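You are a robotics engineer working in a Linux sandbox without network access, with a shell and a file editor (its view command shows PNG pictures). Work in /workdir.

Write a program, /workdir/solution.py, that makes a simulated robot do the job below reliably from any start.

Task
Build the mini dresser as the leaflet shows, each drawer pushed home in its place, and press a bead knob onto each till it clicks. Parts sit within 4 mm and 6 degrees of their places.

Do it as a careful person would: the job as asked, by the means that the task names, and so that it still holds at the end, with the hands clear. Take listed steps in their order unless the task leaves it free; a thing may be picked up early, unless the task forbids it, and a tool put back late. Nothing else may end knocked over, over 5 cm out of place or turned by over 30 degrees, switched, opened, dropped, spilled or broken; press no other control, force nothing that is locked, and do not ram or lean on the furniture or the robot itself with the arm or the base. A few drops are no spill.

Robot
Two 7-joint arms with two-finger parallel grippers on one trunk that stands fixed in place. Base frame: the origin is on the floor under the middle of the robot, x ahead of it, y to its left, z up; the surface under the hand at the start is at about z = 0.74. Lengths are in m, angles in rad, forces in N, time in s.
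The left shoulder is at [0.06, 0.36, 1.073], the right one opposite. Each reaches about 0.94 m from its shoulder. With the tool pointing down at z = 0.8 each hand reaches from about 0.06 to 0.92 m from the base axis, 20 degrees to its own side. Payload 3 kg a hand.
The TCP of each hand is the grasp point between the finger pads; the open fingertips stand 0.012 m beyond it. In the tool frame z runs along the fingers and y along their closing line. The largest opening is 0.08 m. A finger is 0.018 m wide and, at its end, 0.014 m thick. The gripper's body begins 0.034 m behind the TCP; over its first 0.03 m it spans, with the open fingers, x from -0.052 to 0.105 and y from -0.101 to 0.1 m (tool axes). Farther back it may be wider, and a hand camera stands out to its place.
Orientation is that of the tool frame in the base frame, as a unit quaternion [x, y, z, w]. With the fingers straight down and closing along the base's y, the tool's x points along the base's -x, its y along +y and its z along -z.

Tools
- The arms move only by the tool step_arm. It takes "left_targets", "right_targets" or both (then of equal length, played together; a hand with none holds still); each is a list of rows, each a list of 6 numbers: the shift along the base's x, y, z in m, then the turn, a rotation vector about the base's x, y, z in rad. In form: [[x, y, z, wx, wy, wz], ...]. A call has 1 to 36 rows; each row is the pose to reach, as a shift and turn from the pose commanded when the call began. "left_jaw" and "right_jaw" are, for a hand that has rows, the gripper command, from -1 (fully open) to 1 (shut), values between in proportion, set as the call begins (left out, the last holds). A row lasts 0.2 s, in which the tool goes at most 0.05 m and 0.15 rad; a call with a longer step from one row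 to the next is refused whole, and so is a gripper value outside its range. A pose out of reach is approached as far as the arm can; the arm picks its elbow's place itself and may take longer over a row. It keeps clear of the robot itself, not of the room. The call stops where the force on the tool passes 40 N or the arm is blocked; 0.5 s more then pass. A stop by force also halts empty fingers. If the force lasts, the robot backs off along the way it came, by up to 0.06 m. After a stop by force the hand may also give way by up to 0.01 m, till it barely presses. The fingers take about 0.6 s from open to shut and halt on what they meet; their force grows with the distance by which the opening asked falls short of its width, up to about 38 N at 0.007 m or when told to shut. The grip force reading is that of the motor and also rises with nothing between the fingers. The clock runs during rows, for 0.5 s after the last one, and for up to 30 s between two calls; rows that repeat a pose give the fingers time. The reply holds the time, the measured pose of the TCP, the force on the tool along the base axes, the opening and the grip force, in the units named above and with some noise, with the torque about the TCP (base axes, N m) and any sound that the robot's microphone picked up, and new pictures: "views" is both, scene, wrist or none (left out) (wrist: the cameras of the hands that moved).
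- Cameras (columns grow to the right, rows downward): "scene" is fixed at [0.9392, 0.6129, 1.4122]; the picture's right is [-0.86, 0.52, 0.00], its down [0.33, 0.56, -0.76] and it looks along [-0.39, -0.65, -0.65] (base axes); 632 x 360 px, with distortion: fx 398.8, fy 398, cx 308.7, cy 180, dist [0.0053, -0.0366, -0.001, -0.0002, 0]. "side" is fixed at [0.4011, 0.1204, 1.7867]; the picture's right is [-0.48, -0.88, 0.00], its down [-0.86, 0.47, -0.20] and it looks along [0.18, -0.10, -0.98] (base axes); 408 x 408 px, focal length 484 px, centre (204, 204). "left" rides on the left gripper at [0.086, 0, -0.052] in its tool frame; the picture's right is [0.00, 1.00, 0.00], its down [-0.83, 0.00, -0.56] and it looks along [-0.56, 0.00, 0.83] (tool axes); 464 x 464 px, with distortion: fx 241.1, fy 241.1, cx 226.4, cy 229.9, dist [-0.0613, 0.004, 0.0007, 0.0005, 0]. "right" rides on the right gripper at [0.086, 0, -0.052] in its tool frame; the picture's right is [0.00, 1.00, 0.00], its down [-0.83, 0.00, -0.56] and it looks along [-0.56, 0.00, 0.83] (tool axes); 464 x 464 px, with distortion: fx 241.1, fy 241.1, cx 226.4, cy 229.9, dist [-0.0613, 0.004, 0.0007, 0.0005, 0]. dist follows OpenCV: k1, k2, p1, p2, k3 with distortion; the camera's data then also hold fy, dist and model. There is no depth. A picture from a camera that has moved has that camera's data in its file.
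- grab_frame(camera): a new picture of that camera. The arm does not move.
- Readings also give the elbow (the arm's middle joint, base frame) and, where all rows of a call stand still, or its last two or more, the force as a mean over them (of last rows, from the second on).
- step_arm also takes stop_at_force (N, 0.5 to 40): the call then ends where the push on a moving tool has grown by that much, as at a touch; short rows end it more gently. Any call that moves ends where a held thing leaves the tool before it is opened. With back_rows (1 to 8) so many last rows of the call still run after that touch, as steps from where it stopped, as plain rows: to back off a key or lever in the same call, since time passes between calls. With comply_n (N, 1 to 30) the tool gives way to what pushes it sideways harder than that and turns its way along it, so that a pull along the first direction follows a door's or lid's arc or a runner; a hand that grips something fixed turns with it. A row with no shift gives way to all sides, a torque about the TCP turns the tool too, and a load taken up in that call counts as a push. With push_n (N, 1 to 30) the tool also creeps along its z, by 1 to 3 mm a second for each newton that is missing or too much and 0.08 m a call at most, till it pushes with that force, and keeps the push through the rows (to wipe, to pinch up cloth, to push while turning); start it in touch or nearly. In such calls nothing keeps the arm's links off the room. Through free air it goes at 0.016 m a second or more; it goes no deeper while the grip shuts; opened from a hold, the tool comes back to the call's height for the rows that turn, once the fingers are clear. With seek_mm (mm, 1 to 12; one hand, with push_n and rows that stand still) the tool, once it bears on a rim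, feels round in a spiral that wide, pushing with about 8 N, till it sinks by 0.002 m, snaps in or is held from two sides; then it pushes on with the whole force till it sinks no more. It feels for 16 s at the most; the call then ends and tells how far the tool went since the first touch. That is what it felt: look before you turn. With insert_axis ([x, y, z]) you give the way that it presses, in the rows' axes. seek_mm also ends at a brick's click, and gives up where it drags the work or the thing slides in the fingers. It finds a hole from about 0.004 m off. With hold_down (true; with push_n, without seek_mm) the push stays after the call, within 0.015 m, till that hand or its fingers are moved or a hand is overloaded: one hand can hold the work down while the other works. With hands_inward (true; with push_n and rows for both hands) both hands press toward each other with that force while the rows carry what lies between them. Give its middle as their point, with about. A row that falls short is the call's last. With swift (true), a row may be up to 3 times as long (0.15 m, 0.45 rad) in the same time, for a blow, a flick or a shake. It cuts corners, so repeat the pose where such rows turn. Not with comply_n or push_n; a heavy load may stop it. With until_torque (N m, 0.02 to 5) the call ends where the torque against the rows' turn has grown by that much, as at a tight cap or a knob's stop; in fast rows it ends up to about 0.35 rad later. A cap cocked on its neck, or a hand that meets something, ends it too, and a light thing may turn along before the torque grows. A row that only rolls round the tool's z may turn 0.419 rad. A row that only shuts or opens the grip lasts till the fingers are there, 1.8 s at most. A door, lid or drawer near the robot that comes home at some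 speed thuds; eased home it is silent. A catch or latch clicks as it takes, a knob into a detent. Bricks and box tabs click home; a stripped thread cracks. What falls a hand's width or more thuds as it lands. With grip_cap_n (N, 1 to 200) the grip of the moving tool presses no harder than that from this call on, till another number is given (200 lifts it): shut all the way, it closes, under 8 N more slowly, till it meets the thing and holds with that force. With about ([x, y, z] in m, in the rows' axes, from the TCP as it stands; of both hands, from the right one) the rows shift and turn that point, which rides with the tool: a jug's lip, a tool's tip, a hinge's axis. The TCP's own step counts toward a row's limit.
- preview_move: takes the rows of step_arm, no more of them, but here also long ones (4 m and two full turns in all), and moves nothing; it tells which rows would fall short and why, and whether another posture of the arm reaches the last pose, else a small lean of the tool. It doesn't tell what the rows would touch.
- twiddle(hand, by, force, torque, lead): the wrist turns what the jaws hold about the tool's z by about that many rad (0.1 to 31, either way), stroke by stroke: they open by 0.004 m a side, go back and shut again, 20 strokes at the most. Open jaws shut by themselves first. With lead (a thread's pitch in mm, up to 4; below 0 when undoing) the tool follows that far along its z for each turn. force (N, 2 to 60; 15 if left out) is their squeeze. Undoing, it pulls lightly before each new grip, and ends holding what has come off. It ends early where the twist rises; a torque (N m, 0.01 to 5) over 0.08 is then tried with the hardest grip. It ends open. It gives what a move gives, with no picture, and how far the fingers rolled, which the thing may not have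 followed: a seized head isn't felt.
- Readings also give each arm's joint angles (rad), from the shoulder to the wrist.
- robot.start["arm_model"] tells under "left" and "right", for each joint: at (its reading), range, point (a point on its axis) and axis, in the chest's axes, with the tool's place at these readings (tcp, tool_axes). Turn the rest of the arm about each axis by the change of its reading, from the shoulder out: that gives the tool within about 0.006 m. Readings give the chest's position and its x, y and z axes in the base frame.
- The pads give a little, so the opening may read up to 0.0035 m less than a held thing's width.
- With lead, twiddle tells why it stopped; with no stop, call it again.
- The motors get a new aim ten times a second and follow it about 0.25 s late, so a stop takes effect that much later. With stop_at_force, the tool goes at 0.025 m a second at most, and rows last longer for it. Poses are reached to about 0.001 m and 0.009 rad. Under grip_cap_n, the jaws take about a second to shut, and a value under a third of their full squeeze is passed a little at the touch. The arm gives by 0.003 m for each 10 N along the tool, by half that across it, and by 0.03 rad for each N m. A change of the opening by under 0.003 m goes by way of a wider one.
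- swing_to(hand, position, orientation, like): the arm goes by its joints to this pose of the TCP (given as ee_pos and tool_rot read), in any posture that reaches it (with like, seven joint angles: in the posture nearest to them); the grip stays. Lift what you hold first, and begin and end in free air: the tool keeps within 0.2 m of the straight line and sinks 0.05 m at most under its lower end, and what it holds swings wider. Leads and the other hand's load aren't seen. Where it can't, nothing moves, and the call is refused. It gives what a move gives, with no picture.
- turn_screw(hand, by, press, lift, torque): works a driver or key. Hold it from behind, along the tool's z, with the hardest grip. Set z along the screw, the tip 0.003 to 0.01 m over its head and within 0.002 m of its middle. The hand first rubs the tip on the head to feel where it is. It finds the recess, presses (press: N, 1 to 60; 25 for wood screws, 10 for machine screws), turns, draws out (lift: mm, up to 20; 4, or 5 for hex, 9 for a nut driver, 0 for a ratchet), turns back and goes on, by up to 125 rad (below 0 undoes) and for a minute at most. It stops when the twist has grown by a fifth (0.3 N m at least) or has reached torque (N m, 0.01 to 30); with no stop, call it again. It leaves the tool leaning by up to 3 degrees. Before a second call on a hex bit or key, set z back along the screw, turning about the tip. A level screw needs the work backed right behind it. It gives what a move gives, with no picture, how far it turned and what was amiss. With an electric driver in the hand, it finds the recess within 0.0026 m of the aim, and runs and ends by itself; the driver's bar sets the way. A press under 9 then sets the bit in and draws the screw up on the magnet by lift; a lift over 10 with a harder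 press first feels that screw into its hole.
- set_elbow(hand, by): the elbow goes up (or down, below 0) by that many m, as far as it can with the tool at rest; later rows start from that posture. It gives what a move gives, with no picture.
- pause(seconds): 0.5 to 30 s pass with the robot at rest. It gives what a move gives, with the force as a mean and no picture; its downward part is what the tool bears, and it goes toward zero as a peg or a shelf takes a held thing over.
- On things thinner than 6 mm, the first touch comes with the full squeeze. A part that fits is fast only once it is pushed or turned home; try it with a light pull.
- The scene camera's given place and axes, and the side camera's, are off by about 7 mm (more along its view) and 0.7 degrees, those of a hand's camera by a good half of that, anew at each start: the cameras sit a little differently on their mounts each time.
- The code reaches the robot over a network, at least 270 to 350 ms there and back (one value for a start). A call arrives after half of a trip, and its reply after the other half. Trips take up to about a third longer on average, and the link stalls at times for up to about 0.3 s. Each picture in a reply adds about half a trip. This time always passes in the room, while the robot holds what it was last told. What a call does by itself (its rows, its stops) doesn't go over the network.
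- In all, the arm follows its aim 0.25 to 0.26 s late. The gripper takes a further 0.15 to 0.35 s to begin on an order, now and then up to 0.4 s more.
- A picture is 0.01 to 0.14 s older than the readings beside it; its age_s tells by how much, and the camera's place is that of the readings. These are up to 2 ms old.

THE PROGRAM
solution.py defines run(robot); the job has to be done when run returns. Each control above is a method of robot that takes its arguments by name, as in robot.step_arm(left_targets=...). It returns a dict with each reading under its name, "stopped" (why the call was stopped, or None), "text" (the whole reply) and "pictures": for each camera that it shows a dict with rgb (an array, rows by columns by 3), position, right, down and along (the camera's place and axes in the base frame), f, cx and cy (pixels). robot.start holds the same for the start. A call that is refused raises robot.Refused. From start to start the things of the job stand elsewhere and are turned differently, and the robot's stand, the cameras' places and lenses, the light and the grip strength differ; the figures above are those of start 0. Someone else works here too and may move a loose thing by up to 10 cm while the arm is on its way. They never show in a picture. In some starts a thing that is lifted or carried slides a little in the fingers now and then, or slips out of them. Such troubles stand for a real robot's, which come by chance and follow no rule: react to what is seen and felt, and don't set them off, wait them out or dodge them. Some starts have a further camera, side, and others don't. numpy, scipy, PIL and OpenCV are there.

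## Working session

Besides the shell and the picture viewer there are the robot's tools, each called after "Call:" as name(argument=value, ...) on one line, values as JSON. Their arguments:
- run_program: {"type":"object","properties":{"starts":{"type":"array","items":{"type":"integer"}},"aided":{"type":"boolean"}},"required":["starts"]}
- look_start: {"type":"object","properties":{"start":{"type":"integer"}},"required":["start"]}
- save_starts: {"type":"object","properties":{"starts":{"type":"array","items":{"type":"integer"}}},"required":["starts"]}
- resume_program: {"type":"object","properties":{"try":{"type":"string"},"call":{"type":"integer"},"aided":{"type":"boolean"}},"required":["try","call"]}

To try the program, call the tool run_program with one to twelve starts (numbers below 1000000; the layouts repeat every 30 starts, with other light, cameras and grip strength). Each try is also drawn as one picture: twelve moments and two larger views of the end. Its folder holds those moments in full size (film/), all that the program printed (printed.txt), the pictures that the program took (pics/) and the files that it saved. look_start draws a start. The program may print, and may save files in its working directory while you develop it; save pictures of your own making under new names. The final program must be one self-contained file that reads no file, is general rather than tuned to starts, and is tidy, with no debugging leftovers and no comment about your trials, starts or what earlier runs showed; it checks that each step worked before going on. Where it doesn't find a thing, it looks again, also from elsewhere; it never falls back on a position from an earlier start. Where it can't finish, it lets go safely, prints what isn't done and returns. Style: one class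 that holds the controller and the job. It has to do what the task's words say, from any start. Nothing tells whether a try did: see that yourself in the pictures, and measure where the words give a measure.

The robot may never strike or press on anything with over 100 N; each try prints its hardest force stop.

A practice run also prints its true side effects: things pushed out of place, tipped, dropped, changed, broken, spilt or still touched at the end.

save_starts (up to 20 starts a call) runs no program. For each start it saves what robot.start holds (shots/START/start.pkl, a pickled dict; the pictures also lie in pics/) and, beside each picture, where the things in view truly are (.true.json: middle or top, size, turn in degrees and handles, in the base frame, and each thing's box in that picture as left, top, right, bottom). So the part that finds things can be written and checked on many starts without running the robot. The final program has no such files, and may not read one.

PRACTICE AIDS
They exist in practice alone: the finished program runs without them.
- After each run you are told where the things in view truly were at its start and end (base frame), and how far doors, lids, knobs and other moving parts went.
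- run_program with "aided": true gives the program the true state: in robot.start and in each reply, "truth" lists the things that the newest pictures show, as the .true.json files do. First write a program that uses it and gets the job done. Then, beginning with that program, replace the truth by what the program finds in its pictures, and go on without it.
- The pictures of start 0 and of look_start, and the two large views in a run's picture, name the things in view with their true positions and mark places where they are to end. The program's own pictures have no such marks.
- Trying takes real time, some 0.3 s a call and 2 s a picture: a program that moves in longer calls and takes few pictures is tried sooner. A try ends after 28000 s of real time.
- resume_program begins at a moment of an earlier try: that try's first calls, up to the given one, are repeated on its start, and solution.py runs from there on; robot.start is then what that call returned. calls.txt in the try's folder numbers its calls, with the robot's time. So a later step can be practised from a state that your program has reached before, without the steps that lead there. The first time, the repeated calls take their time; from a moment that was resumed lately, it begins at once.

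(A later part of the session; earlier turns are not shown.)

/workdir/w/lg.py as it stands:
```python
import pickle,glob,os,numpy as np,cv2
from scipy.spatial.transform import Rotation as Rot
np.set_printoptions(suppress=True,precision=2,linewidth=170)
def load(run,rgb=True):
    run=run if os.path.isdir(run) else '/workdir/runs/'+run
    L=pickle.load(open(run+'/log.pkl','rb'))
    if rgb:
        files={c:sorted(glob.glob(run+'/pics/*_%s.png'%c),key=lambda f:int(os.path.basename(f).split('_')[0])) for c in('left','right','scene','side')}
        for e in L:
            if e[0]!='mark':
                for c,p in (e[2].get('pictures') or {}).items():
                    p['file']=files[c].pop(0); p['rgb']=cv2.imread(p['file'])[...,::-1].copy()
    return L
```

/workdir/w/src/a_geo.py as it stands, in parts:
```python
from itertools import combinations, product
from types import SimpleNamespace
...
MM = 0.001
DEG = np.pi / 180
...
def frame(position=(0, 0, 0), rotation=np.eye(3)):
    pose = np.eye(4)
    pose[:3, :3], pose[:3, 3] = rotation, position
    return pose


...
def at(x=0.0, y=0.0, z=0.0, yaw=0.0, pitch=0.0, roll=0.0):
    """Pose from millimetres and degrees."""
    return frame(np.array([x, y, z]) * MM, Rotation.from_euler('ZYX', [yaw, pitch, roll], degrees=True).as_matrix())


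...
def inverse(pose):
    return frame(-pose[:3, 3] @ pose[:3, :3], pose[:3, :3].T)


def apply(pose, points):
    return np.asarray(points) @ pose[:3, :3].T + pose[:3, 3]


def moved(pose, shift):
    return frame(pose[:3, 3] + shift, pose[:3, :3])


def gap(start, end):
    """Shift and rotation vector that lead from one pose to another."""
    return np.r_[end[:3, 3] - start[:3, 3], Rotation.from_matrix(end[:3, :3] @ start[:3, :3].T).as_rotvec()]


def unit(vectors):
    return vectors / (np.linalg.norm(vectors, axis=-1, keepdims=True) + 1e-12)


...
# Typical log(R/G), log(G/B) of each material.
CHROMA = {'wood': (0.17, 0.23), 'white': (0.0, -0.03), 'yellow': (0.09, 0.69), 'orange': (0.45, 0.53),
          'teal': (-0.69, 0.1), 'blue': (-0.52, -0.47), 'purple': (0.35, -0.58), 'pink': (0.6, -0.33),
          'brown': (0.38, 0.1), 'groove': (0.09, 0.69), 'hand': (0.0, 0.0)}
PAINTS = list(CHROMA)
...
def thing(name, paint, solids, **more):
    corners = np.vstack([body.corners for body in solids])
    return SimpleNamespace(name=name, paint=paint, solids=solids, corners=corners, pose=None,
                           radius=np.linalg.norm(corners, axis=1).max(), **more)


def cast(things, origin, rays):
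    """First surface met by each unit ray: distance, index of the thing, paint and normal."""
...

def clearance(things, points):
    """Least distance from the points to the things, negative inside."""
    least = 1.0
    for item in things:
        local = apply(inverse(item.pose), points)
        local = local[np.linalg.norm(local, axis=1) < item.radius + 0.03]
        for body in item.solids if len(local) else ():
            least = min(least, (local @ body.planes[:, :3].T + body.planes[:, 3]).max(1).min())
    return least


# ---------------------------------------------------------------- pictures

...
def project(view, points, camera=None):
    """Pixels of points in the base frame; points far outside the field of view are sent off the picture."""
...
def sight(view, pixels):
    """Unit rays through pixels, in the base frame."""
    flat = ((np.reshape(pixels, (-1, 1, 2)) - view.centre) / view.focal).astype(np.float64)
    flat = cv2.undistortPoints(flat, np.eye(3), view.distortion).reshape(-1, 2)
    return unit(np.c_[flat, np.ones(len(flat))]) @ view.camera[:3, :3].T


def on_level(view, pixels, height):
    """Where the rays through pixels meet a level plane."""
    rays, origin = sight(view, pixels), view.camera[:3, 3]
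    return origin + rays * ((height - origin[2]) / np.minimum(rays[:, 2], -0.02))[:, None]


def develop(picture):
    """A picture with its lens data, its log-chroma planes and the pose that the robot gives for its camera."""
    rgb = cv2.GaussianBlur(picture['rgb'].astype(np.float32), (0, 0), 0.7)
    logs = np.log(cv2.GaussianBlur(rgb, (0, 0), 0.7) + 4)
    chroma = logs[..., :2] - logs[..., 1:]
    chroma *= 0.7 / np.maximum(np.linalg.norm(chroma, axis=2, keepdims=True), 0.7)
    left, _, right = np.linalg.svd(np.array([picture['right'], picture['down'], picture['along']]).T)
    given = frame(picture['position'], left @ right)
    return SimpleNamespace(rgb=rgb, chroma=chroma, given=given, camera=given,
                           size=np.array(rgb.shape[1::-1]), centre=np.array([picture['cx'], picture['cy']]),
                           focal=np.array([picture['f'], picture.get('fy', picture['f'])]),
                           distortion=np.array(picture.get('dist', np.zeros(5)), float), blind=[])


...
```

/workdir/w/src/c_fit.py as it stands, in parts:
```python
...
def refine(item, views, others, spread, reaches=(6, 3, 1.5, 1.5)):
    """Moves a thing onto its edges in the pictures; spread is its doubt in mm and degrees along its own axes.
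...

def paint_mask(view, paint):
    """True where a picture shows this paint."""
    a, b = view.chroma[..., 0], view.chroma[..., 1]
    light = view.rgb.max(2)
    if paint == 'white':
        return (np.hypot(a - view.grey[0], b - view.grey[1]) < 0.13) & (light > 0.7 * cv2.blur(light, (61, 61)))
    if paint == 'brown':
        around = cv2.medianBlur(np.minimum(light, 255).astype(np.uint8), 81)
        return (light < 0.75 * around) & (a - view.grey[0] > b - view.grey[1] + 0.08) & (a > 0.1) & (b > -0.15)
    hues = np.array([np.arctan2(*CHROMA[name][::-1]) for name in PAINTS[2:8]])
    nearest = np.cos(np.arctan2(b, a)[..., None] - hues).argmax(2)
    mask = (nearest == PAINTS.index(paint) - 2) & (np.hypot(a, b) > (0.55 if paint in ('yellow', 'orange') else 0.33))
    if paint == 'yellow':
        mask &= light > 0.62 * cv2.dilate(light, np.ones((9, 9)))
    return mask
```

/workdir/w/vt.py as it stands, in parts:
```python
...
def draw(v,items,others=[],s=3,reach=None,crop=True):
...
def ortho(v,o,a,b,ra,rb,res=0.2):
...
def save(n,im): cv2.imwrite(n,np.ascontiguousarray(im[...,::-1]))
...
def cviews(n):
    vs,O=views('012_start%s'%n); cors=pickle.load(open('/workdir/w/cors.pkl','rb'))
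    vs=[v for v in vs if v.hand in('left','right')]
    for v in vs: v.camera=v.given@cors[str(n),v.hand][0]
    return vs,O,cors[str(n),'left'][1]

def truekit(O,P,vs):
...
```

View /workdir/w/a.png

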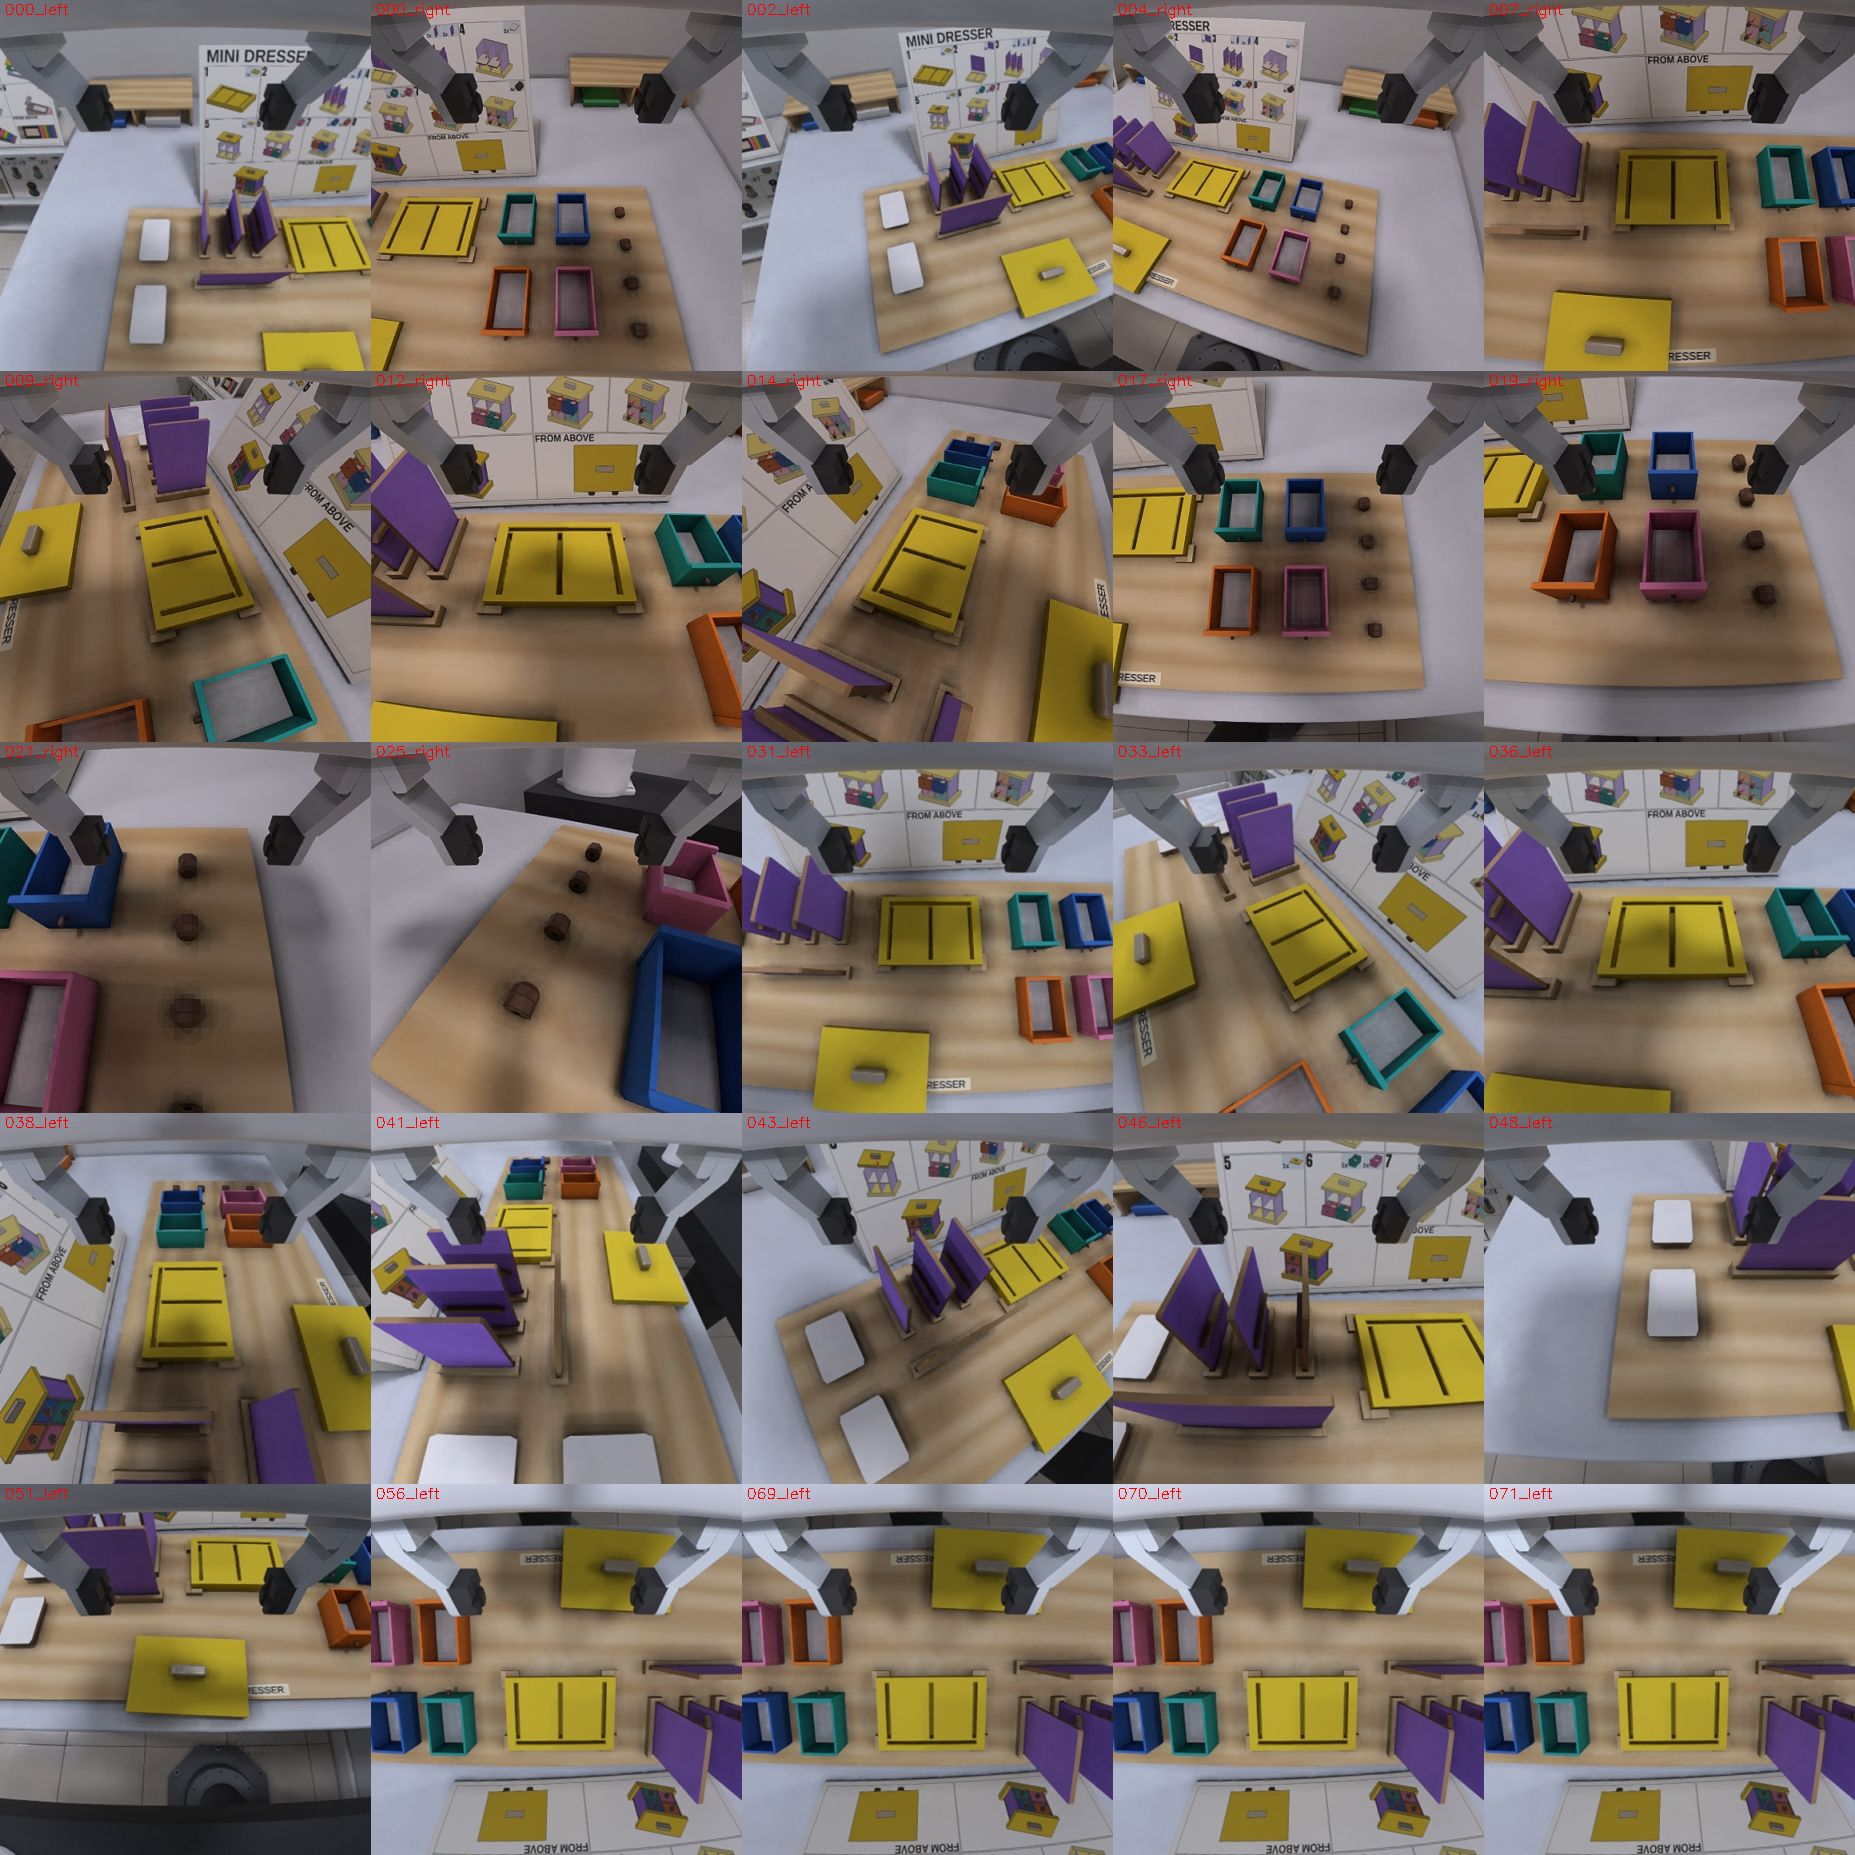

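```bash
cd /workdir/w; python - <<'EOF'
s=open('src/a_geo.py').read()
s=s.replace("""    chroma = logs[..., :2] - logs[..., 1:]
    chroma *=""","""    chroma = logs[..., :2] - logs[..., 1:]
    wooden = (np.abs(chroma - CHROMA['wood']) < 0.11).all(2)
    if wooden.mean() > 0.03:
        chroma += np.float32(CHROMA['wood']) - np.median(chroma[wooden], 0)
    chroma *=""")
s=s.replace("blind=[])","blind=[], masks={})")
s=s.replace("'white': (0.0, -0.03)","'white': (0.02, -0.05)")
s=s.replace("""    return SimpleNamespace(name=name, paint=paint, solids=solids, corners=corners, pose=None,
                           radius=np.linalg.norm(corners, axis=1).max(), **more)""","""    outline = np.vstack([np.linspace(a, b, int(np.linalg.norm(b - a) / (4 * MM)) + 2)
                         for body in solids for a, b in body.edges])
    return SimpleNamespace(name=name, paint=paint, solids=solids, corners=corners, outline=outline, pose=None,
                           radius=np.linalg.norm(corners, axis=1).max(), **more)""")
a=s.index("def clearance"); b=s.index("# ---------------------------------------------------------------- pictures")
s=s[:a]+'''def clearance(movers, things):
    """Least distance between two groups of things, up to 2 cm; negative where they overlap."""
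    least = 0.02
    for pair in product(movers, things):
        if np.linalg.norm(pair[0].pose[:3, 3] - pair[1].pose[:3, 3]) < pair[0].radius + pair[1].radius + least:
            for one, other in pair, pair[::-1]:
                points = apply(inverse(one.pose) @ other.pose, other.outline)
                points = points[((points > one.corners.min(0) - least) & (points < one.corners.max(0) + least)).all(1)]
                for body in one.solids if len(points) else ():
                    least = min(least, (points @ body.planes[:, :3].T + body.planes[:, 3]).max(1).min())
    return least


'''+s[b:]
open('src/a_geo.py','w').write(s)
s=open('src/c_fit.py').read()
s=s[:s.index("def paint_mask")]+'''def paint_mask(view, paint):
    """True where a picture shows this paint."""
    if paint not in view.masks:
        a, b = view.chroma[..., 0], view.chroma[..., 1]
        light = np.clip(view.rgb.max(2), 0, 255).astype(np.uint8)
        if paint == 'white':
            mask = np.linalg.norm(view.chroma - CHROMA['white'], axis=2) < 0.14
        elif paint == 'brown':
            mask = (light < 0.75 * cv2.medianBlur(light, 81)) & (a > b + 0.03) & (a > 0.15) & (b > -0.05) & (a < 0.55)
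        else:
            hues = np.array([np.arctan2(*CHROMA[name][::-1]) for name in PAINTS[2:8]])
            mask = np.cos(np.arctan2(b, a)[..., None] - hues).argmax(2) == PAINTS.index(paint) - 2
            mask &= np.hypot(a, b) > (0.53 if paint in ('yellow', 'orange') else 0.35)
            if paint == 'yellow':
                mask &= light > 0.55 * cv2.dilate(light, np.ones((7, 7)))
        view.masks[paint] = mask
    return view.masks[paint]


def overlap(item, view, others):
    """How well a thing accounts for its paint in the picture, from 0 to 1."""
    corners = project(view, apply(item.pose, item.corners))
    low, high = corners.min(0), corners.max(0)
    margin = 0.1 * (high - low).max()
    low, high = np.maximum(low - margin, 0).astype(int), np.minimum(high + margin, view.size).astype(int)
    if (high - low < 5).any():
        return 0.0
    step = int(np.sqrt((high - low).prod() / 1500)) + 1
    pixels = np.mgrid[low[0]:high[0]:step, low[1]:high[1]:step].reshape(2, -1).T
    hit = cast([item] + others + view.blind, view.camera[:3, 3], sight(view, pixels))
    due = (hit.index == 0) & (hit.paint == PAINTS.index(item.paint))
    seen = paint_mask(view, item.paint)[pixels[:, 1], pixels[:, 0]] & (hit.index <= 0)
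    return (due & seen).sum() / max((due | seen).sum(), 30)


def patches(view, paint, others):
    """Pixels of each patch of a paint that the other things do not account for."""
    count, labels = cv2.connectedComponents(paint_mask(view, paint).astype(np.uint8), connectivity=4)
    for label in 1 + np.flatnonzero(np.bincount(labels.ravel())[1:] > 25):
        pixels = np.argwhere(labels == label)[:, ::-1]
        sample = pixels[::len(pixels) // 100 + 1]
        if (cast(others + view.blind, view.camera[:3, 3], sight(view, sample)).index < 0).mean() > 0.4:
            yield pixels


def standing_guesses(item, view, pixels, floor):
    """Poses of a panel on edge whose top edge bounds a patch."""
    foot = view.camera[:2, 3]
    flat = (on_level(view, pixels, floor + 2 * item.rest * MM)[:, :2] - foot).astype(np.float32)
    hull = cv2.approxPolyDP(cv2.convexHull(flat), 4 * MM, True)[:, 0]
    a, b = max(zip(hull, np.roll(hull, -1, 0)), key=lambda side: np.linalg.det(side))
    along = unit(b - a)
    middle = foot + (a + b) / 2 + 3 * MM * along[::-1] * [1, -1]
    if abs(np.linalg.norm(b - a) / np.ptp(item.corners[:, 0]) - 1) > 0.25:
        return []
    along *= np.sign(along @ item.seat[:2, 0])
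    return [at(*middle / MM, floor / MM + item.rest, np.arctan2(along[1], along[0]) / DEG)]


def lying_guesses(item, view, pixels, floor):
    """Poses of a thing at rest, one for each turn, whose outline is centred on a patch."""
    def middle(points):
        hull = cv2.moments(cv2.convexHull(points.astype(np.float32)))
        return on_level(view, np.array([hull['m10'], hull['m01']]) / (hull['m00'] + 1e-9), level)[0], hull['m00']

    level = floor + item.rest * MM
    centre, area = middle(pixels)
    guesses = []
    for yaw in range(-180, 180, 10):
        pose = moved(at(yaw=yaw), centre)
        drawn, due = middle(project(view, apply(pose, item.corners)))
        if 0.45 < area / (due + 1) < 1.5:
            guesses.append(moved(pose, centre - drawn))
    return guesses


def spot(item, view, others, floor, allowed=lambda position: True):
    """Searches a whole picture for a thing at rest. Returns its best pose and a score from 0 to 1."""
    trial, best = copy(item), (0.0, None)

    def rated(pose):
        trial.pose = pose
        return overlap(trial, view, others)

    for pixels in patches(view, item.paint, others):
        guesses = (standing_guesses if item.paint == 'purple' else lying_guesses)(item, view, pixels, floor)
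        guesses = [pose for pose in guesses if allowed(pose[:3, 3])]
        if guesses:
            guess = max(guesses, key=rated)
            for pose in [guess] if item.paint == 'purple' else [guess, guess @ at(yaw=180)]:
                if rated(pose) > 0.3:
                    support = refine(trial, [view], others, (8, 8, 1, 0, 0, 10))
                    best = max(best, (support * overlap(trial, view, others), trial.pose), key=lambda pair: pair[0])
    return best
'''
open('src/c_fit.py','w').write(s)
s=open('src/a_geo.py').read()
s=s.replace("from itertools import","from copy import copy\nfrom itertools import")
open('src/a_geo.py','w').write(s)
EOF
cat > t4.py <<'EOF'
from vt import *
import time,sys
for n in sys.argv[1:] or (32,33,35,37,40,43,46,49,51,52,56,57):
    vs,O,P=cviews(n); K=truekit(O,P,vs); t0=time.time()
    S=[v for v in vs if v.tag=='survey']; out=[]
    for v in S:
        c=v.camera; v.camera=v.given
        sc,p=spot(K['plinth'],v,[],0.748); v.camera=c
        g=gap(P,p) if p is not None else np.zeros(6)
        out.append('%s %.2f (%.0f %.0f %.0f)'%(v.hand[0],sc,g[0]/MM,g[1]/MM,g[5]/DEG))
    print(n,O[:2],'plinth',out)
    known=[K['plinth']]
    for name in ['top','pink drawer','teal drawer','orange drawer','blue drawer','back panel','right panel','middle panel','left panel','right shelf','left shelf']+['%s knob'%c for c in('pink','teal','orange','blue')]:
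        out=[]; R=[]
        for v in S:
            sc,p=spot(K[name],v,known,0.748,lambda q:-.28<q[0]-O[0]<.1 and abs(q[1]-O[1])<.45)
            if p is None: out.append(v.hand[0]+' -'); continue
            T=min([k for k in K.values() if k.paint==K[name].paint],key=lambda k:np.linalg.norm(k.pose[:3,3]-p[:3,3]))
            g=gap(T.pose,p); out.append('%s %.2f (%.0f %.0f %.0f %.0f)'%(v.hand[0],sc,g[0]/MM,g[1]/MM,g[2]/MM,g[5]/DEG)); R.append((sc,p))
        if R:
            k=copy(K[name]); k.pose=max(R,key=lambda r:r[0])[1]; known.append(k)
        print('   %-14s'%name,out)
    print('   t',time.time()-t0)
EOF
python t4.py 32 33 35
```

```text
32 [0.53 0.04] plinth ['l 0.75 (0 3 1)', 'r 0.79 (-0 3 0)']
   top            ['l 0.84 (0 0 -1 0)', 'r 0.35 (0 -5 -0 0)']
   pink drawer    ['l -', 'r 0.63 (0 1 -1 0)']
   teal drawer    ['l 0.58 (-1 -1 -0 -1)', 'r 0.64 (-0 0 -0 0)']
   orange drawer  ['l 0.09 (17 18 0 -82)', 'r 0.62 (0 1 -0 -0)']
   blue drawer    ['l 0.32 (7 9 -0 -163)', 'r 0.60 (-0 0 -0 0)']
   back panel     ['l 0.50 (-0 1 -0 0)', 'r 0.13 (35 -1 0 91)']
   right panel    ['l 0.48 (-4 0 -0 2)', 'r -']
   middle panel   ['l 0.41 (-5 0 0 2)', 'r -']
   left panel     ['l 0.74 (-1 -0 0 -0)', 'r -']
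   right shelf    ['l 0.95 (0 -0 0 180)', 'r 0.26 (6 -570 -0 -163)']
   left shelf     ['l 0.79 (-0 -0 -0 180)', 'r 0.26 (6 -570 -0 -163)']
   pink knob      ['l -', 'r 0.46 (4 1 -0 -103)']
   teal knob      ['l -', 'r 0.43 (2 1 0 -103)']
   orange knob    ['l -', 'r 0.40 (-1 4 0 88)']
   blue knob      ['l -', 'r 0.34 (0 1 0 -104)']
   t 13.772124528884888
33 [0.74 0.04] plinth ['l 0.52 (-6 3 0)', 'r 0.59 (3 -3 0)']
   top            ['l 0.84 (-0 0 -1 -180)', 'r 0.76 (-0 -1 -0 -180)']
   pink drawer    ['l 0.58 (-2 1 -0 -0)', 'r 0.55 (-1 1 -0 3)']
   teal drawer    ['l -', 'r 0.59 (0 -0 -0 2)']
   orange drawer  ['l 0.85 (-1 0 -0 -0)', 'r 0.64 (-0 -0 -0 1)']
   blue drawer    ['l 0.43 (-7 -5 -0 32)', 'r 0.52 (0 0 -0 1)']
   back panel     ['l 0.20 (26 5 -0 -28)', 'r 0.49 (1 1 0 -0)']
   right panel    ['l 0.56 (-13 1 0 2)', 'r -']
   middle panel   ['l 0.55 (-8 1 0 3)', 'r -']
   left panel     ['l -', 'r -']
   right shelf    ['l 0.80 (-2 -0 -0 -180)', 'r 0.24 (1 2 -0 -161)']
   left shelf     ['l 0.79 (-1 0 0 180)', 'r 0.24 (1 2 -0 -161)']
   pink knob      ['l 0.35 (1 1 0 19)', 'r 0.53 (3 -0 0 83)']
   teal knob      ['l 0.28 (-9 107 -0 -99)', 'r 0.34 (3 -1 -0 84)']
   orange knob    ['l 0.28 (-9 107 -0 -99)', 'r -']
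   blue knob      ['l 0.21 (-7 583 0 -103)', 'r -']
   t 13.955120325088501
35 [0.53 0.09] plinth ['l 0.80 (-11 -3 -0)', 'r 0.75 (-4 -6 -0)']
   top            ['l 0.77 (-0 0 -2 -0)', 'r -']
   pink drawer    ['l -', 'r 0.62 (-1 -0 -0 0)']
   teal drawer    ['l 0.67 (-1 0 -0 -0)', 'r 0.60 (-1 -0 -1 0)']
   orange drawer  ['l 0.49 (7 1 0 -178)', 'r 0.59 (-1 -0 -0 0)']
   blue drawer    ['l 0.60 (-1 -1 -0 -0)', 'r 0.53 (-1 -0 -0 0)']
   back panel     ['l 0.61 (-1 0 -1 0)', 'r 0.06 (-33 -7 -0 46)']
   right panel    ['l 0.44 (-5 0 0 2)', 'r -']
   middle panel   ['l -', 'r -']
   left panel     ['l -', 'r -']
   right shelf    ['l 0.96 (-0 0 -0 180)', 'r 0.28 (-3 -580 -0 -164)']
   left shelf     ['l 0.77 (-1 0 -0 180)', 'r 0.28 (-3 -580 -0 -164)']
   pink knob      ['l -', 'r 0.70 (-1 -0 0 1)']
   teal knob      ['l -', 'r 0.39 (-2 -1 -0 86)']
   orange knob    ['l -', 'r 0.38 (1 -1 -0 91)']
   blue knob      ['l -', 'r -']
   t 9.422348499298096
```

```bash
cd /workdir/w; cat > t5.py <<'EOF'
from vt import *
import sys
COL={'white':(255,255,255),'yellow':(255,255,0),'orange':(255,128,0),'teal':(0,200,170),'blue':(0,60,255),'purple':(140,0,220),'pink':(255,80,180),'brown':(255,0,0)}
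ims=[]
for n,tags in((32,('survey','bead')),(33,('survey','panels','upright'))):
    vs,O,P=cviews(n)
    for v in vs:
        if v.tag in tags:
            m=v.raw//3
            for p,c in COL.items(): m[paint_mask(v,p)]=c
            ims.append(m[::-1,::-1])
save('a.png',np.vstack([np.hstack(ims[:4]),np.hstack(ims[4:8])]))
EOF
python t5.py
```

```text
(no output)
```

View /workdir/w/a.png

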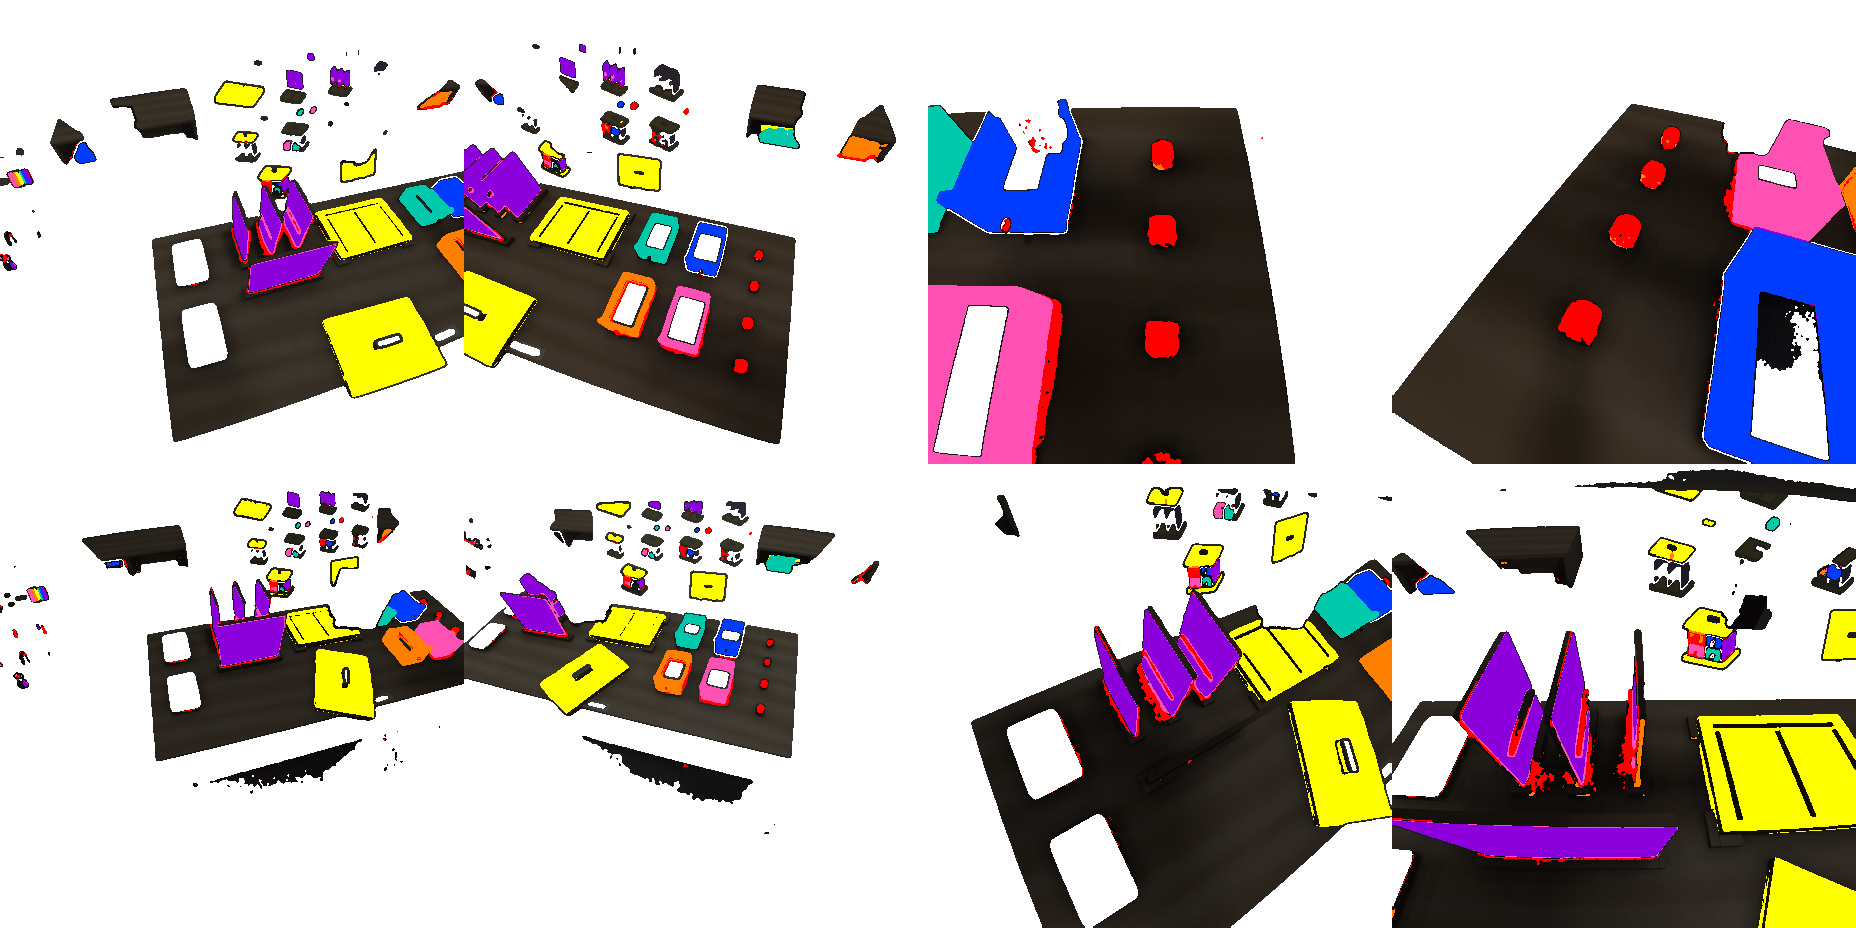

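```bash
cd /workdir/w; cat > t6.py <<'EOF'
from vt import *
import time,sys
for n in sys.argv[1:] or (32,33,35,37,40,43,46,49,51,52,56,57):
    vs,O,P=cviews(n); K=truekit(O,P,vs); t0=time.time()
    S=[v for v in vs if v.tag in('survey','cal','panels','upright','shelf','top')]
    known=[K['plinth'],K['top']]
    print(n,O[:2],' '.join(v.hand[0]+v.tag[:3] for v in S))
    for name in ['back panel','right panel','middle panel','left panel']:
        out=[]; R=[]
        for v in S:
            sc,p=spot(K[name],v,known,0.748,lambda q:-.28<q[0]-O[0]<.1 and abs(q[1]-O[1])<.45)
            if p is None: out.append('    -    '); continue
            T=min([k for k in K.values() if k.paint==K[name].paint],key=lambda k:np.linalg.norm(k.pose[:3,3]-p[:3,3]))
            g=gap(T.pose,p); out.append('%.2f%s%3.0f '%(sc,T.name[0],np.linalg.norm(g[:2])/MM)); R.append((sc,p))
        if R:
            k=copy(K[name]); k.pose=max(R,key=lambda r:r[0])[1]; known.append(k)
        print('   %-6s'%name[:5],''.join(out))
    print('   t',time.time()-t0)
EOF
(python t6.py 32 33 35 37 40 43 > /tmp/o1 &  python t6.py 46 49 51 52 56 57 > /tmp/o2; wait); cat /tmp/o1 /tmp/o2
```

```text
32 [0.53 0.04] lsur rsur rcal rcal rcal rcal lcal lcal lcal lcal lpan lupr lshe ltop
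   back   0.50b  1 0.13m 35     -    0.70b  4     -        -        -        -        -        -        -    0.72b  0     -    0.14b 22 
   right  0.48r  4     -    0.08m 22 0.37l  6     -    0.55r  1 0.12m 20 0.35l  1 0.39r  2     -    0.40r  0 0.59l  1     -        -    
   middl  0.48r  4     -    0.06m 20     -        -    0.40r  1 0.10m 24 0.25l  2 0.25r  2     -    0.40r  0 0.67m  1     -        -    
   left   0.56r  4     -        -        -        -    0.48r  1     -        -    0.30r  2     -    0.63r  0     -        -        -    
   t 5.23732852935791
33 [0.74 0.04] lsur rsur rcal rcal rcal rcal lcal lcal lcal lcal lpan lupr lshe ltop
   back   0.20b 26 0.49b  1     -        -        -        -        -        -    0.05r 31     -        -    0.91b  0     -        -    
   right  0.56m 12     -    0.38m  0     -    0.55r  3     -    0.29l  8 0.40l  1     -    0.58r  0 0.43r  0 0.64l  0     -        -    
   middl  0.55r  8     -    0.30m  0     -    0.42r  3     -    0.08l 30 0.10l  3     -    0.50r  0 0.43r  0 0.71m  0     -        -    
   left   0.65r  9     -        -        -    0.53r  3     -        -        -        -    0.46r  0 0.70r  1     -        -        -    
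   t 5.324028491973877
35 [0.53 0.09] lsur rsur rcal rcal rcal rcal lcal lcal lcal lcal lpan lupr lshe ltop
   back   0.61b  1 0.06r 33     -        -        -        -        -        -        -        -        -    0.64b  0     -    0.84b  0 
   right  0.45r  5     -        -    0.36l  6 0.15r 18 0.69r  0 0.14m 20 0.36l  2 0.32r  7     -    0.43r  0 0.60l  1     -        -    
   middl      -        -        -        -        -        -    0.09m 19     -        -        -    0.59m  0 0.67l  1     -        -    
   left       -        -        -        -    0.18r 23     -        -        -    0.14r 24     -    0.59m  1 0.65m  1     -        -    
   t 4.744842290878296
37 [0.53 0.09] lsur rsur rcal rcal rcal rcal lcal lcal lcal lcal lpan lupr lshe ltop
   back   0.61b  1     -        -        -        -        -        -        -        -        -        -    0.72b  3     -    0.84b  0 
   right  0.45r  5 0.31r  4     -    0.39l  5 0.36r  3 0.52r  1 0.56r  0 0.36l  1 0.70r  2     -    0.42r  0 0.56l  1 0.54l  5     -    
   middl  0.38m  1     -        -        -        -        -    0.12m 21     -        -        -    0.63m  0 0.66l  1 0.54l  5     -    
   left   0.38m  1     -        -        -    0.15r 24     -        -        -    0.15r 24     -    0.63m  1 0.68m  0     -        -    
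   t 4.741160869598389
40 [0.58 0.09] lsur rsur rcal rcal rcal rcal lcal lcal lcal lcal lpan lupr lshe ltop
   back   0.61b  0     -        -        -        -        -        -        -        -        -        -    0.69b  0     -        -    
   right  0.49r  6 0.23m  2 0.09m 19     -        -    0.67r  0 0.25l 11 0.37l  3 0.38r  3     -    0.42r  1 0.59l  1     -        -    
   middl  0.28m 13     -    0.11m 19     -        -        -    0.13m 24     -        -        -    0.63m  1 0.64l  1     -        -    
   left   0.35m 11     -        -        -        -        -        -        -    0.20m 24     -    0.52m  3 0.69m  1     -        -    
   t 4.008388996124268
43 [ 0.58 -0.05] lsur rsur rcal rcal rcal rcal lcal lcal lcal lcal lpan lupr lshe ltop
   back   0.43b  4 0.38b  4     -        -    0.05r 30     -        -        -        -        -        -    0.62b  1     -    0.82b  1 
   right  0.34r  1 0.27l  3 0.39m  2 0.37l  9 0.67r  1     -    0.14m 18 0.34l  6     -        -    0.41r  1 0.59l  1 0.52l  4     -    
   middl  0.41m  1 0.29l  3 0.67m  1     -        -        -    0.11m 18 0.51l  6     -        -    0.64m  1 0.65l  1 0.52l  4     -    
   left   0.73l  1     -        -        -        -        -        -        -        -        -    0.77l  1 0.78l  1 0.86l  4     -    
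   t 5.034725904464722
46 [0.58 0.09] lsur rsur rcal rcal rcal rcal lcal lcal lcal lcal lpan lupr lshe ltop
   back   0.63b  2 0.12m 31     -        -    0.06r 32     -        -        -        -        -        -    0.72b  0     -    0.84b  2 
   right  0.43r  7     -    0.39m  0 0.40l  1 0.64r  1     -    0.31l  9 0.36l  1 0.55r  1 0.61r  0 0.38r  1 0.61l  1     -        -    
   middl      -        -    0.66m  0     -        -        -    0.16l  9     -        -        -    0.57m  0 0.64l  1     -        -    
   left       -        -        -        -        -        -        -        -        -        -    0.74l  0 0.71l  1     -        -    
   t 4.3258092403411865
49 [0.53 0.04] lsur rsur rcal rcal rcal rcal lcal lcal lcal lcal lpan lupr lshe ltop
   back   0.47b  0 0.11m 34     -        -        -        -        -        -        -        -    0.14r 17 0.74b  1     -    0.86b  1 
   right  0.45m  0     -    0.06m 26 0.37l  5 0.72r  2     -    0.12m 19 0.35l  3 0.70r  2     -    0.39m  0 0.61l  1     -        -    
   middl  0.60m  0     -    0.08m 26     -        -        -    0.11m 20 0.52l  3     -        -    0.65m  0 0.66l  1     -        -    
   left   0.66m  1     -        -        -        -        -        -        -    0.19m 24     -    0.65m  0 0.73m  1     -        -    
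   t 4.802801847457886
51 [ 0.74 -0.05] lsur rsur rcal rcal rcal rcal lcal lcal lcal lcal lpan lupr lshe ltop
   back   0.56b  0     -        -        -    0.06r 35     -    0.83b  0     -        -        -        -    0.64b  0     -    0.69b  0 
   right  0.34r  6     -    0.38m  1 0.24m 20 0.35r  4 0.60r  1 0.43m  1 0.37l  1 0.43m  1 0.67r  0 0.39r  2 0.73r  0 0.58l  2     -    
   middl  0.28l  9     -    0.66m  1     -        -        -    0.58m  0 0.44l  1 0.64m  1     -    0.51m  1 0.70l  0 0.58l  2     -    
   left       -        -        -        -        -        -    0.77m  0     -    0.93m  1     -    0.68m  0     -        -        -    
   t 5.031113624572754
52 [0.53 0.04] lsur rsur rcal rcal rcal rcal lcal lcal lcal lcal lpan lupr lshe ltop
   back   0.49b  0 0.11m 34     -        -        -        -        -        -        -        -    0.12r 18 0.67b  0     -        -    
   right  0.47m  0     -        -        -    0.14r 17 0.60r  1 0.18m 26 0.37l  3 0.38r  3     -    0.46r  1 0.60l  0     -        -    
   middl  0.46m  0     -        -        -    0.10r 18 0.45r  1 0.10m 27 0.10l  4 0.26r  3     -    0.46r  1 0.68m  0     -        -    
   left   0.54r  4     -        -        -        -    0.48r  1     -        -    0.31r  3     -    0.63r  0     -        -        -    
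   t 5.179455041885376
56 [ 0.58 -0.05] lsur rsur rcal rcal rcal rcal lcal lcal lcal lcal lpan lupr lshe ltop
   back   0.48b  1 0.42b  2     -        -        -        -        -        -        -        -        -    0.56b  3     -    0.54b  8 
   right  0.41r  0 0.26l  2     -    0.37l  5 0.14r 18 0.62r  1 0.11m 19 0.39l  5 0.71r  2     -    0.42r  1 0.59l  0 0.53l  5     -    
   middl  0.06r  1 0.27l  1     -        -        -        -    0.11m 19     -        -        -    0.66m  0 0.64l  1 0.53l  5     -    
   left   0.26r  1     -        -        -        -        -        -        -        -        -    0.75l  0 0.78l  1 0.84l  5     -    
   t 4.488730430603027
57 [0.74 0.04] lsur rsur rcal rcal rcal rcal lcal lcal lcal lcal lpan lupr lshe ltop
   back   0.12b 40 0.51b  1     -        -        -        -        -        -        -        -        -    0.85b  1     -    0.77b  8 
   right  0.60r 10     -    0.37m  1 0.39l  3 0.27r  4     -    0.50r  1 0.36l  1     -    0.63r  0 0.45r  1 0.68l  1     -        -    
   middl  0.60r 10     -    0.30m  1 0.23l  4 0.21r  4     -    0.26r  3     -        -    0.63r  0 0.45r  1 0.69m  1     -        -    
   left   0.60r 10     -        -        -    0.26r  4     -    0.41r  1     -        -    0.57r  0 0.68r  2     -        -        -    
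   t 4.264822721481323
```

```bash
cd /workdir/w; cat > t7.py <<'EOF'
from vt import *
rows=[]
for n in(32,33,43,51):
    vs,O,P=cviews(n); K=truekit(O,P,vs); ims=[]
    B=[v for v in vs if v.tag=='bead']
    for nm in('teal knob','orange knob','blue knob'):
        k=K[nm]; s=refine(k,B,[],(3,3,0.5,0,0,5)); print(n,nm,'%.2f'%s,gap(frame(O+[0,-.335,.748]),k.pose)*np.repeat([1e3,57.3],3))
        for v in B:
            c=project(v,k.pose[None,:3,3])[0].astype(int); s=5
            im=draw(v,[k],s=s); c=np.clip(c,30,433)
            ims.append(np.clip(im[(c[1]-30)*s:(c[1]+30)*s,(c[0]-30)*s:(c[0]+30)*s][::-1,::-1]*2.0,0,255).astype(np.uint8))
    rows.append(np.hstack(ims))
save('a.png',np.vstack(rows))
EOF
python t7.py
```

```text
32 teal knob 0.72 [-92.81   0.4    7.87   0.     0.    -0.21]
32 orange knob 0.65 [-33.15   0.8    7.72   0.     0.    -1.61]
32 blue knob 0.55 [26.79  0.8   7.45  0.    0.    2.03]
33 teal knob 0.73 [-92.98  -0.59   8.34   0.     0.    -0.45]
33 orange knob 0.72 [-33.27  -0.47   8.04   0.     0.    -0.58]
33 blue knob 0.70 [27.02 -0.38  7.85  0.    0.   -0.87]
43 teal knob 0.81 [-93.42  -0.87   7.46   0.     0.    -0.04]
43 orange knob 0.65 [-33.58  -0.82   7.41   0.     0.    -0.96]
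43 blue knob 0.63 [26.47 -0.69  7.3   0.    0.    0.14]
51 teal knob 0.76 [-93.89   0.52   8.36   0.     0.    -0.48]
51 orange knob 0.60 [-34.15   0.43   8.3    0.     0.    -0.27]
51 blue knob 0.58 [25.69  0.76  7.95  0.    0.    2.68]
```

View /workdir/w/a.png

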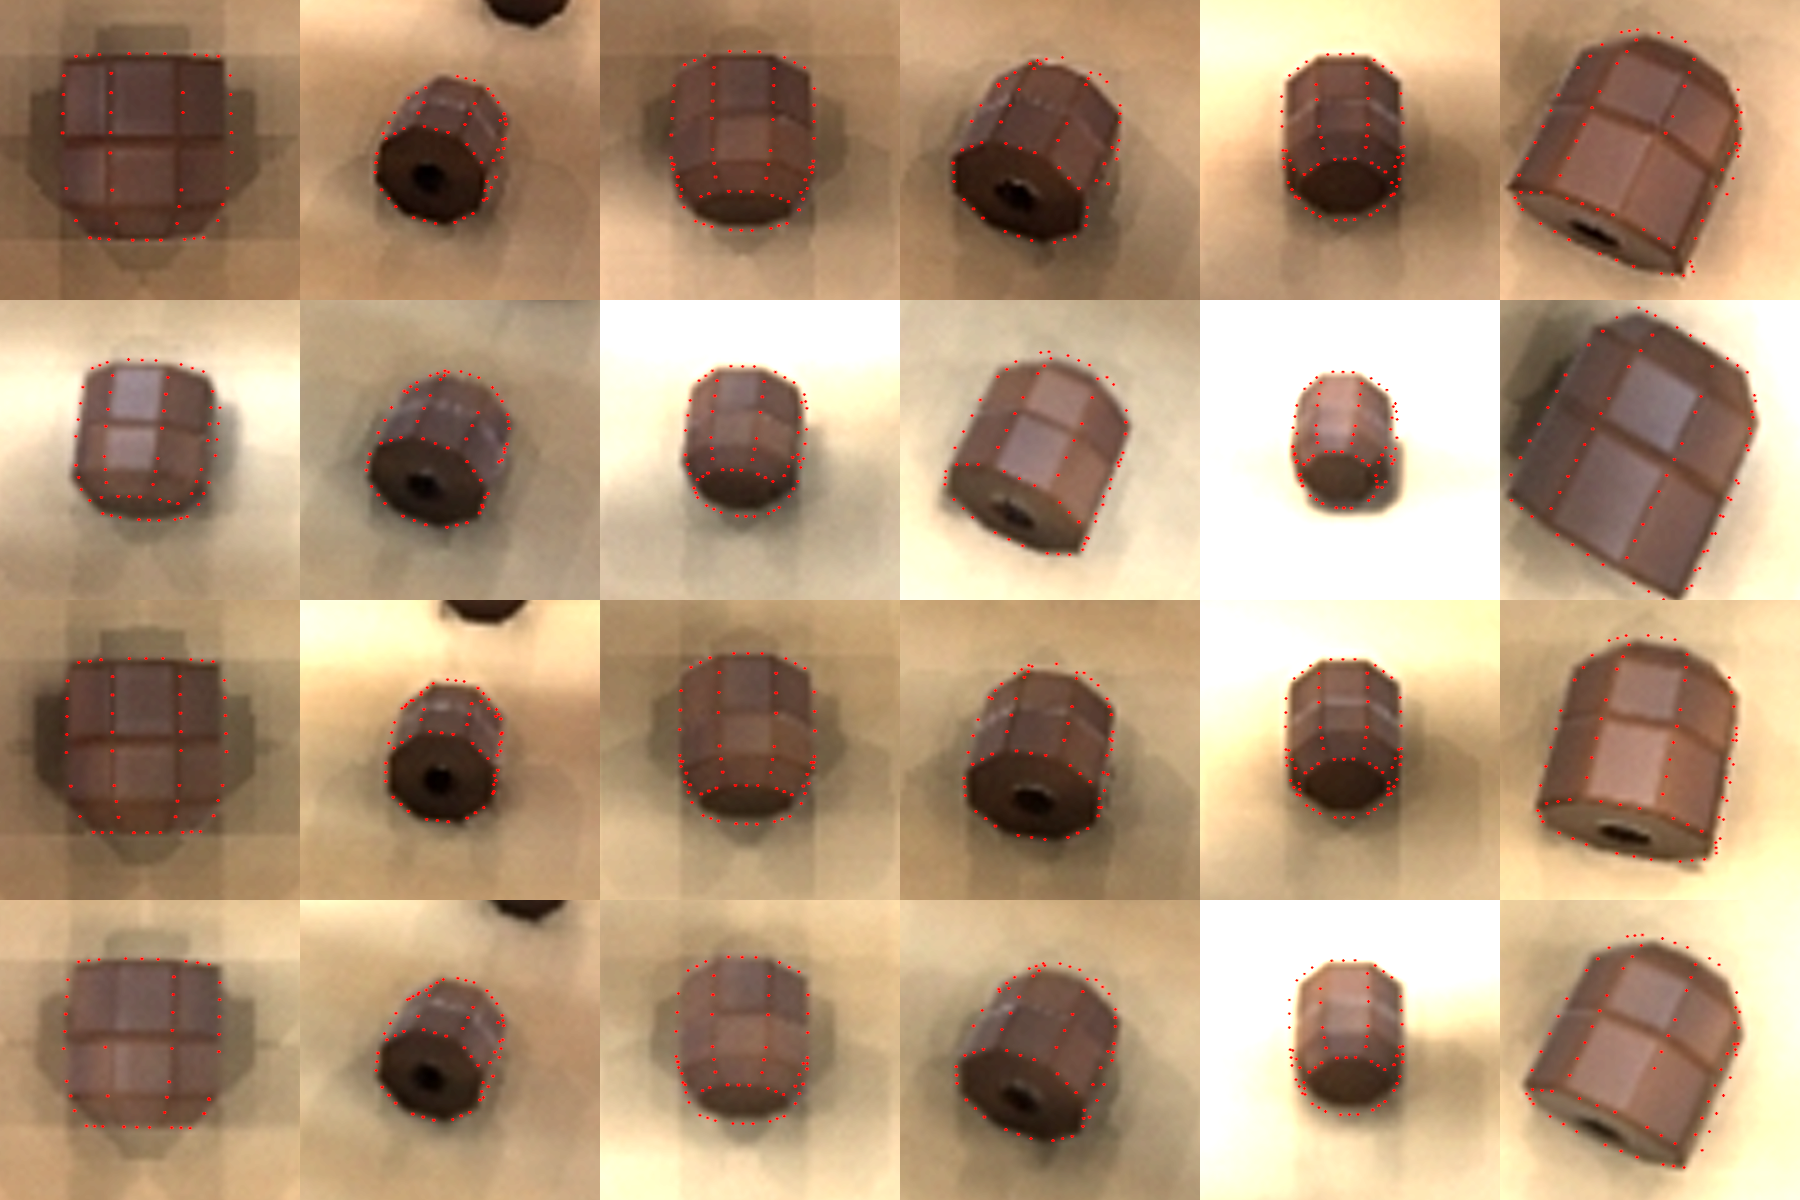

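```bash
cd /workdir/w; cat > t8.py <<'EOF'
from vt import *
rows=[]
for n in(32,33,43):
    vs,O,P=cviews(n); K=truekit(O,P,vs); ims=[]
    B=[v for v in vs if v.tag=='bead']
    for nm in('teal knob','orange knob'):
        k=K[nm]; s=refine(k,B,[],(3,3,0.5,0,0,5)); c=k.pose[:3,3]
        for v in B: v.raw=np.clip(v.raw*1.0,0,255).astype(np.uint8)
        for v,o,a,b in((B[1],c+X*.0085,Y,-Z),(B[0],c-X*.0075,Y,-Z),(B[0],c+Z*.008,Y,X)):
            im=ortho(v,o,a,b,(-12,12),(-12,12),0.08).astype(float); ims.append(np.clip(255*(im/255)**0.6*1.2,0,255).astype(np.uint8))
    rows.append(np.hstack(ims))
save('a.png',np.vstack(rows))
EOF
python t8.py; python - <<'EOF'
import json
for t in json.load(open('/workdir/shots/0/pics/000_scene.true.json')) if True else []: print(t)
EOF
```

```text
time_s
things
```

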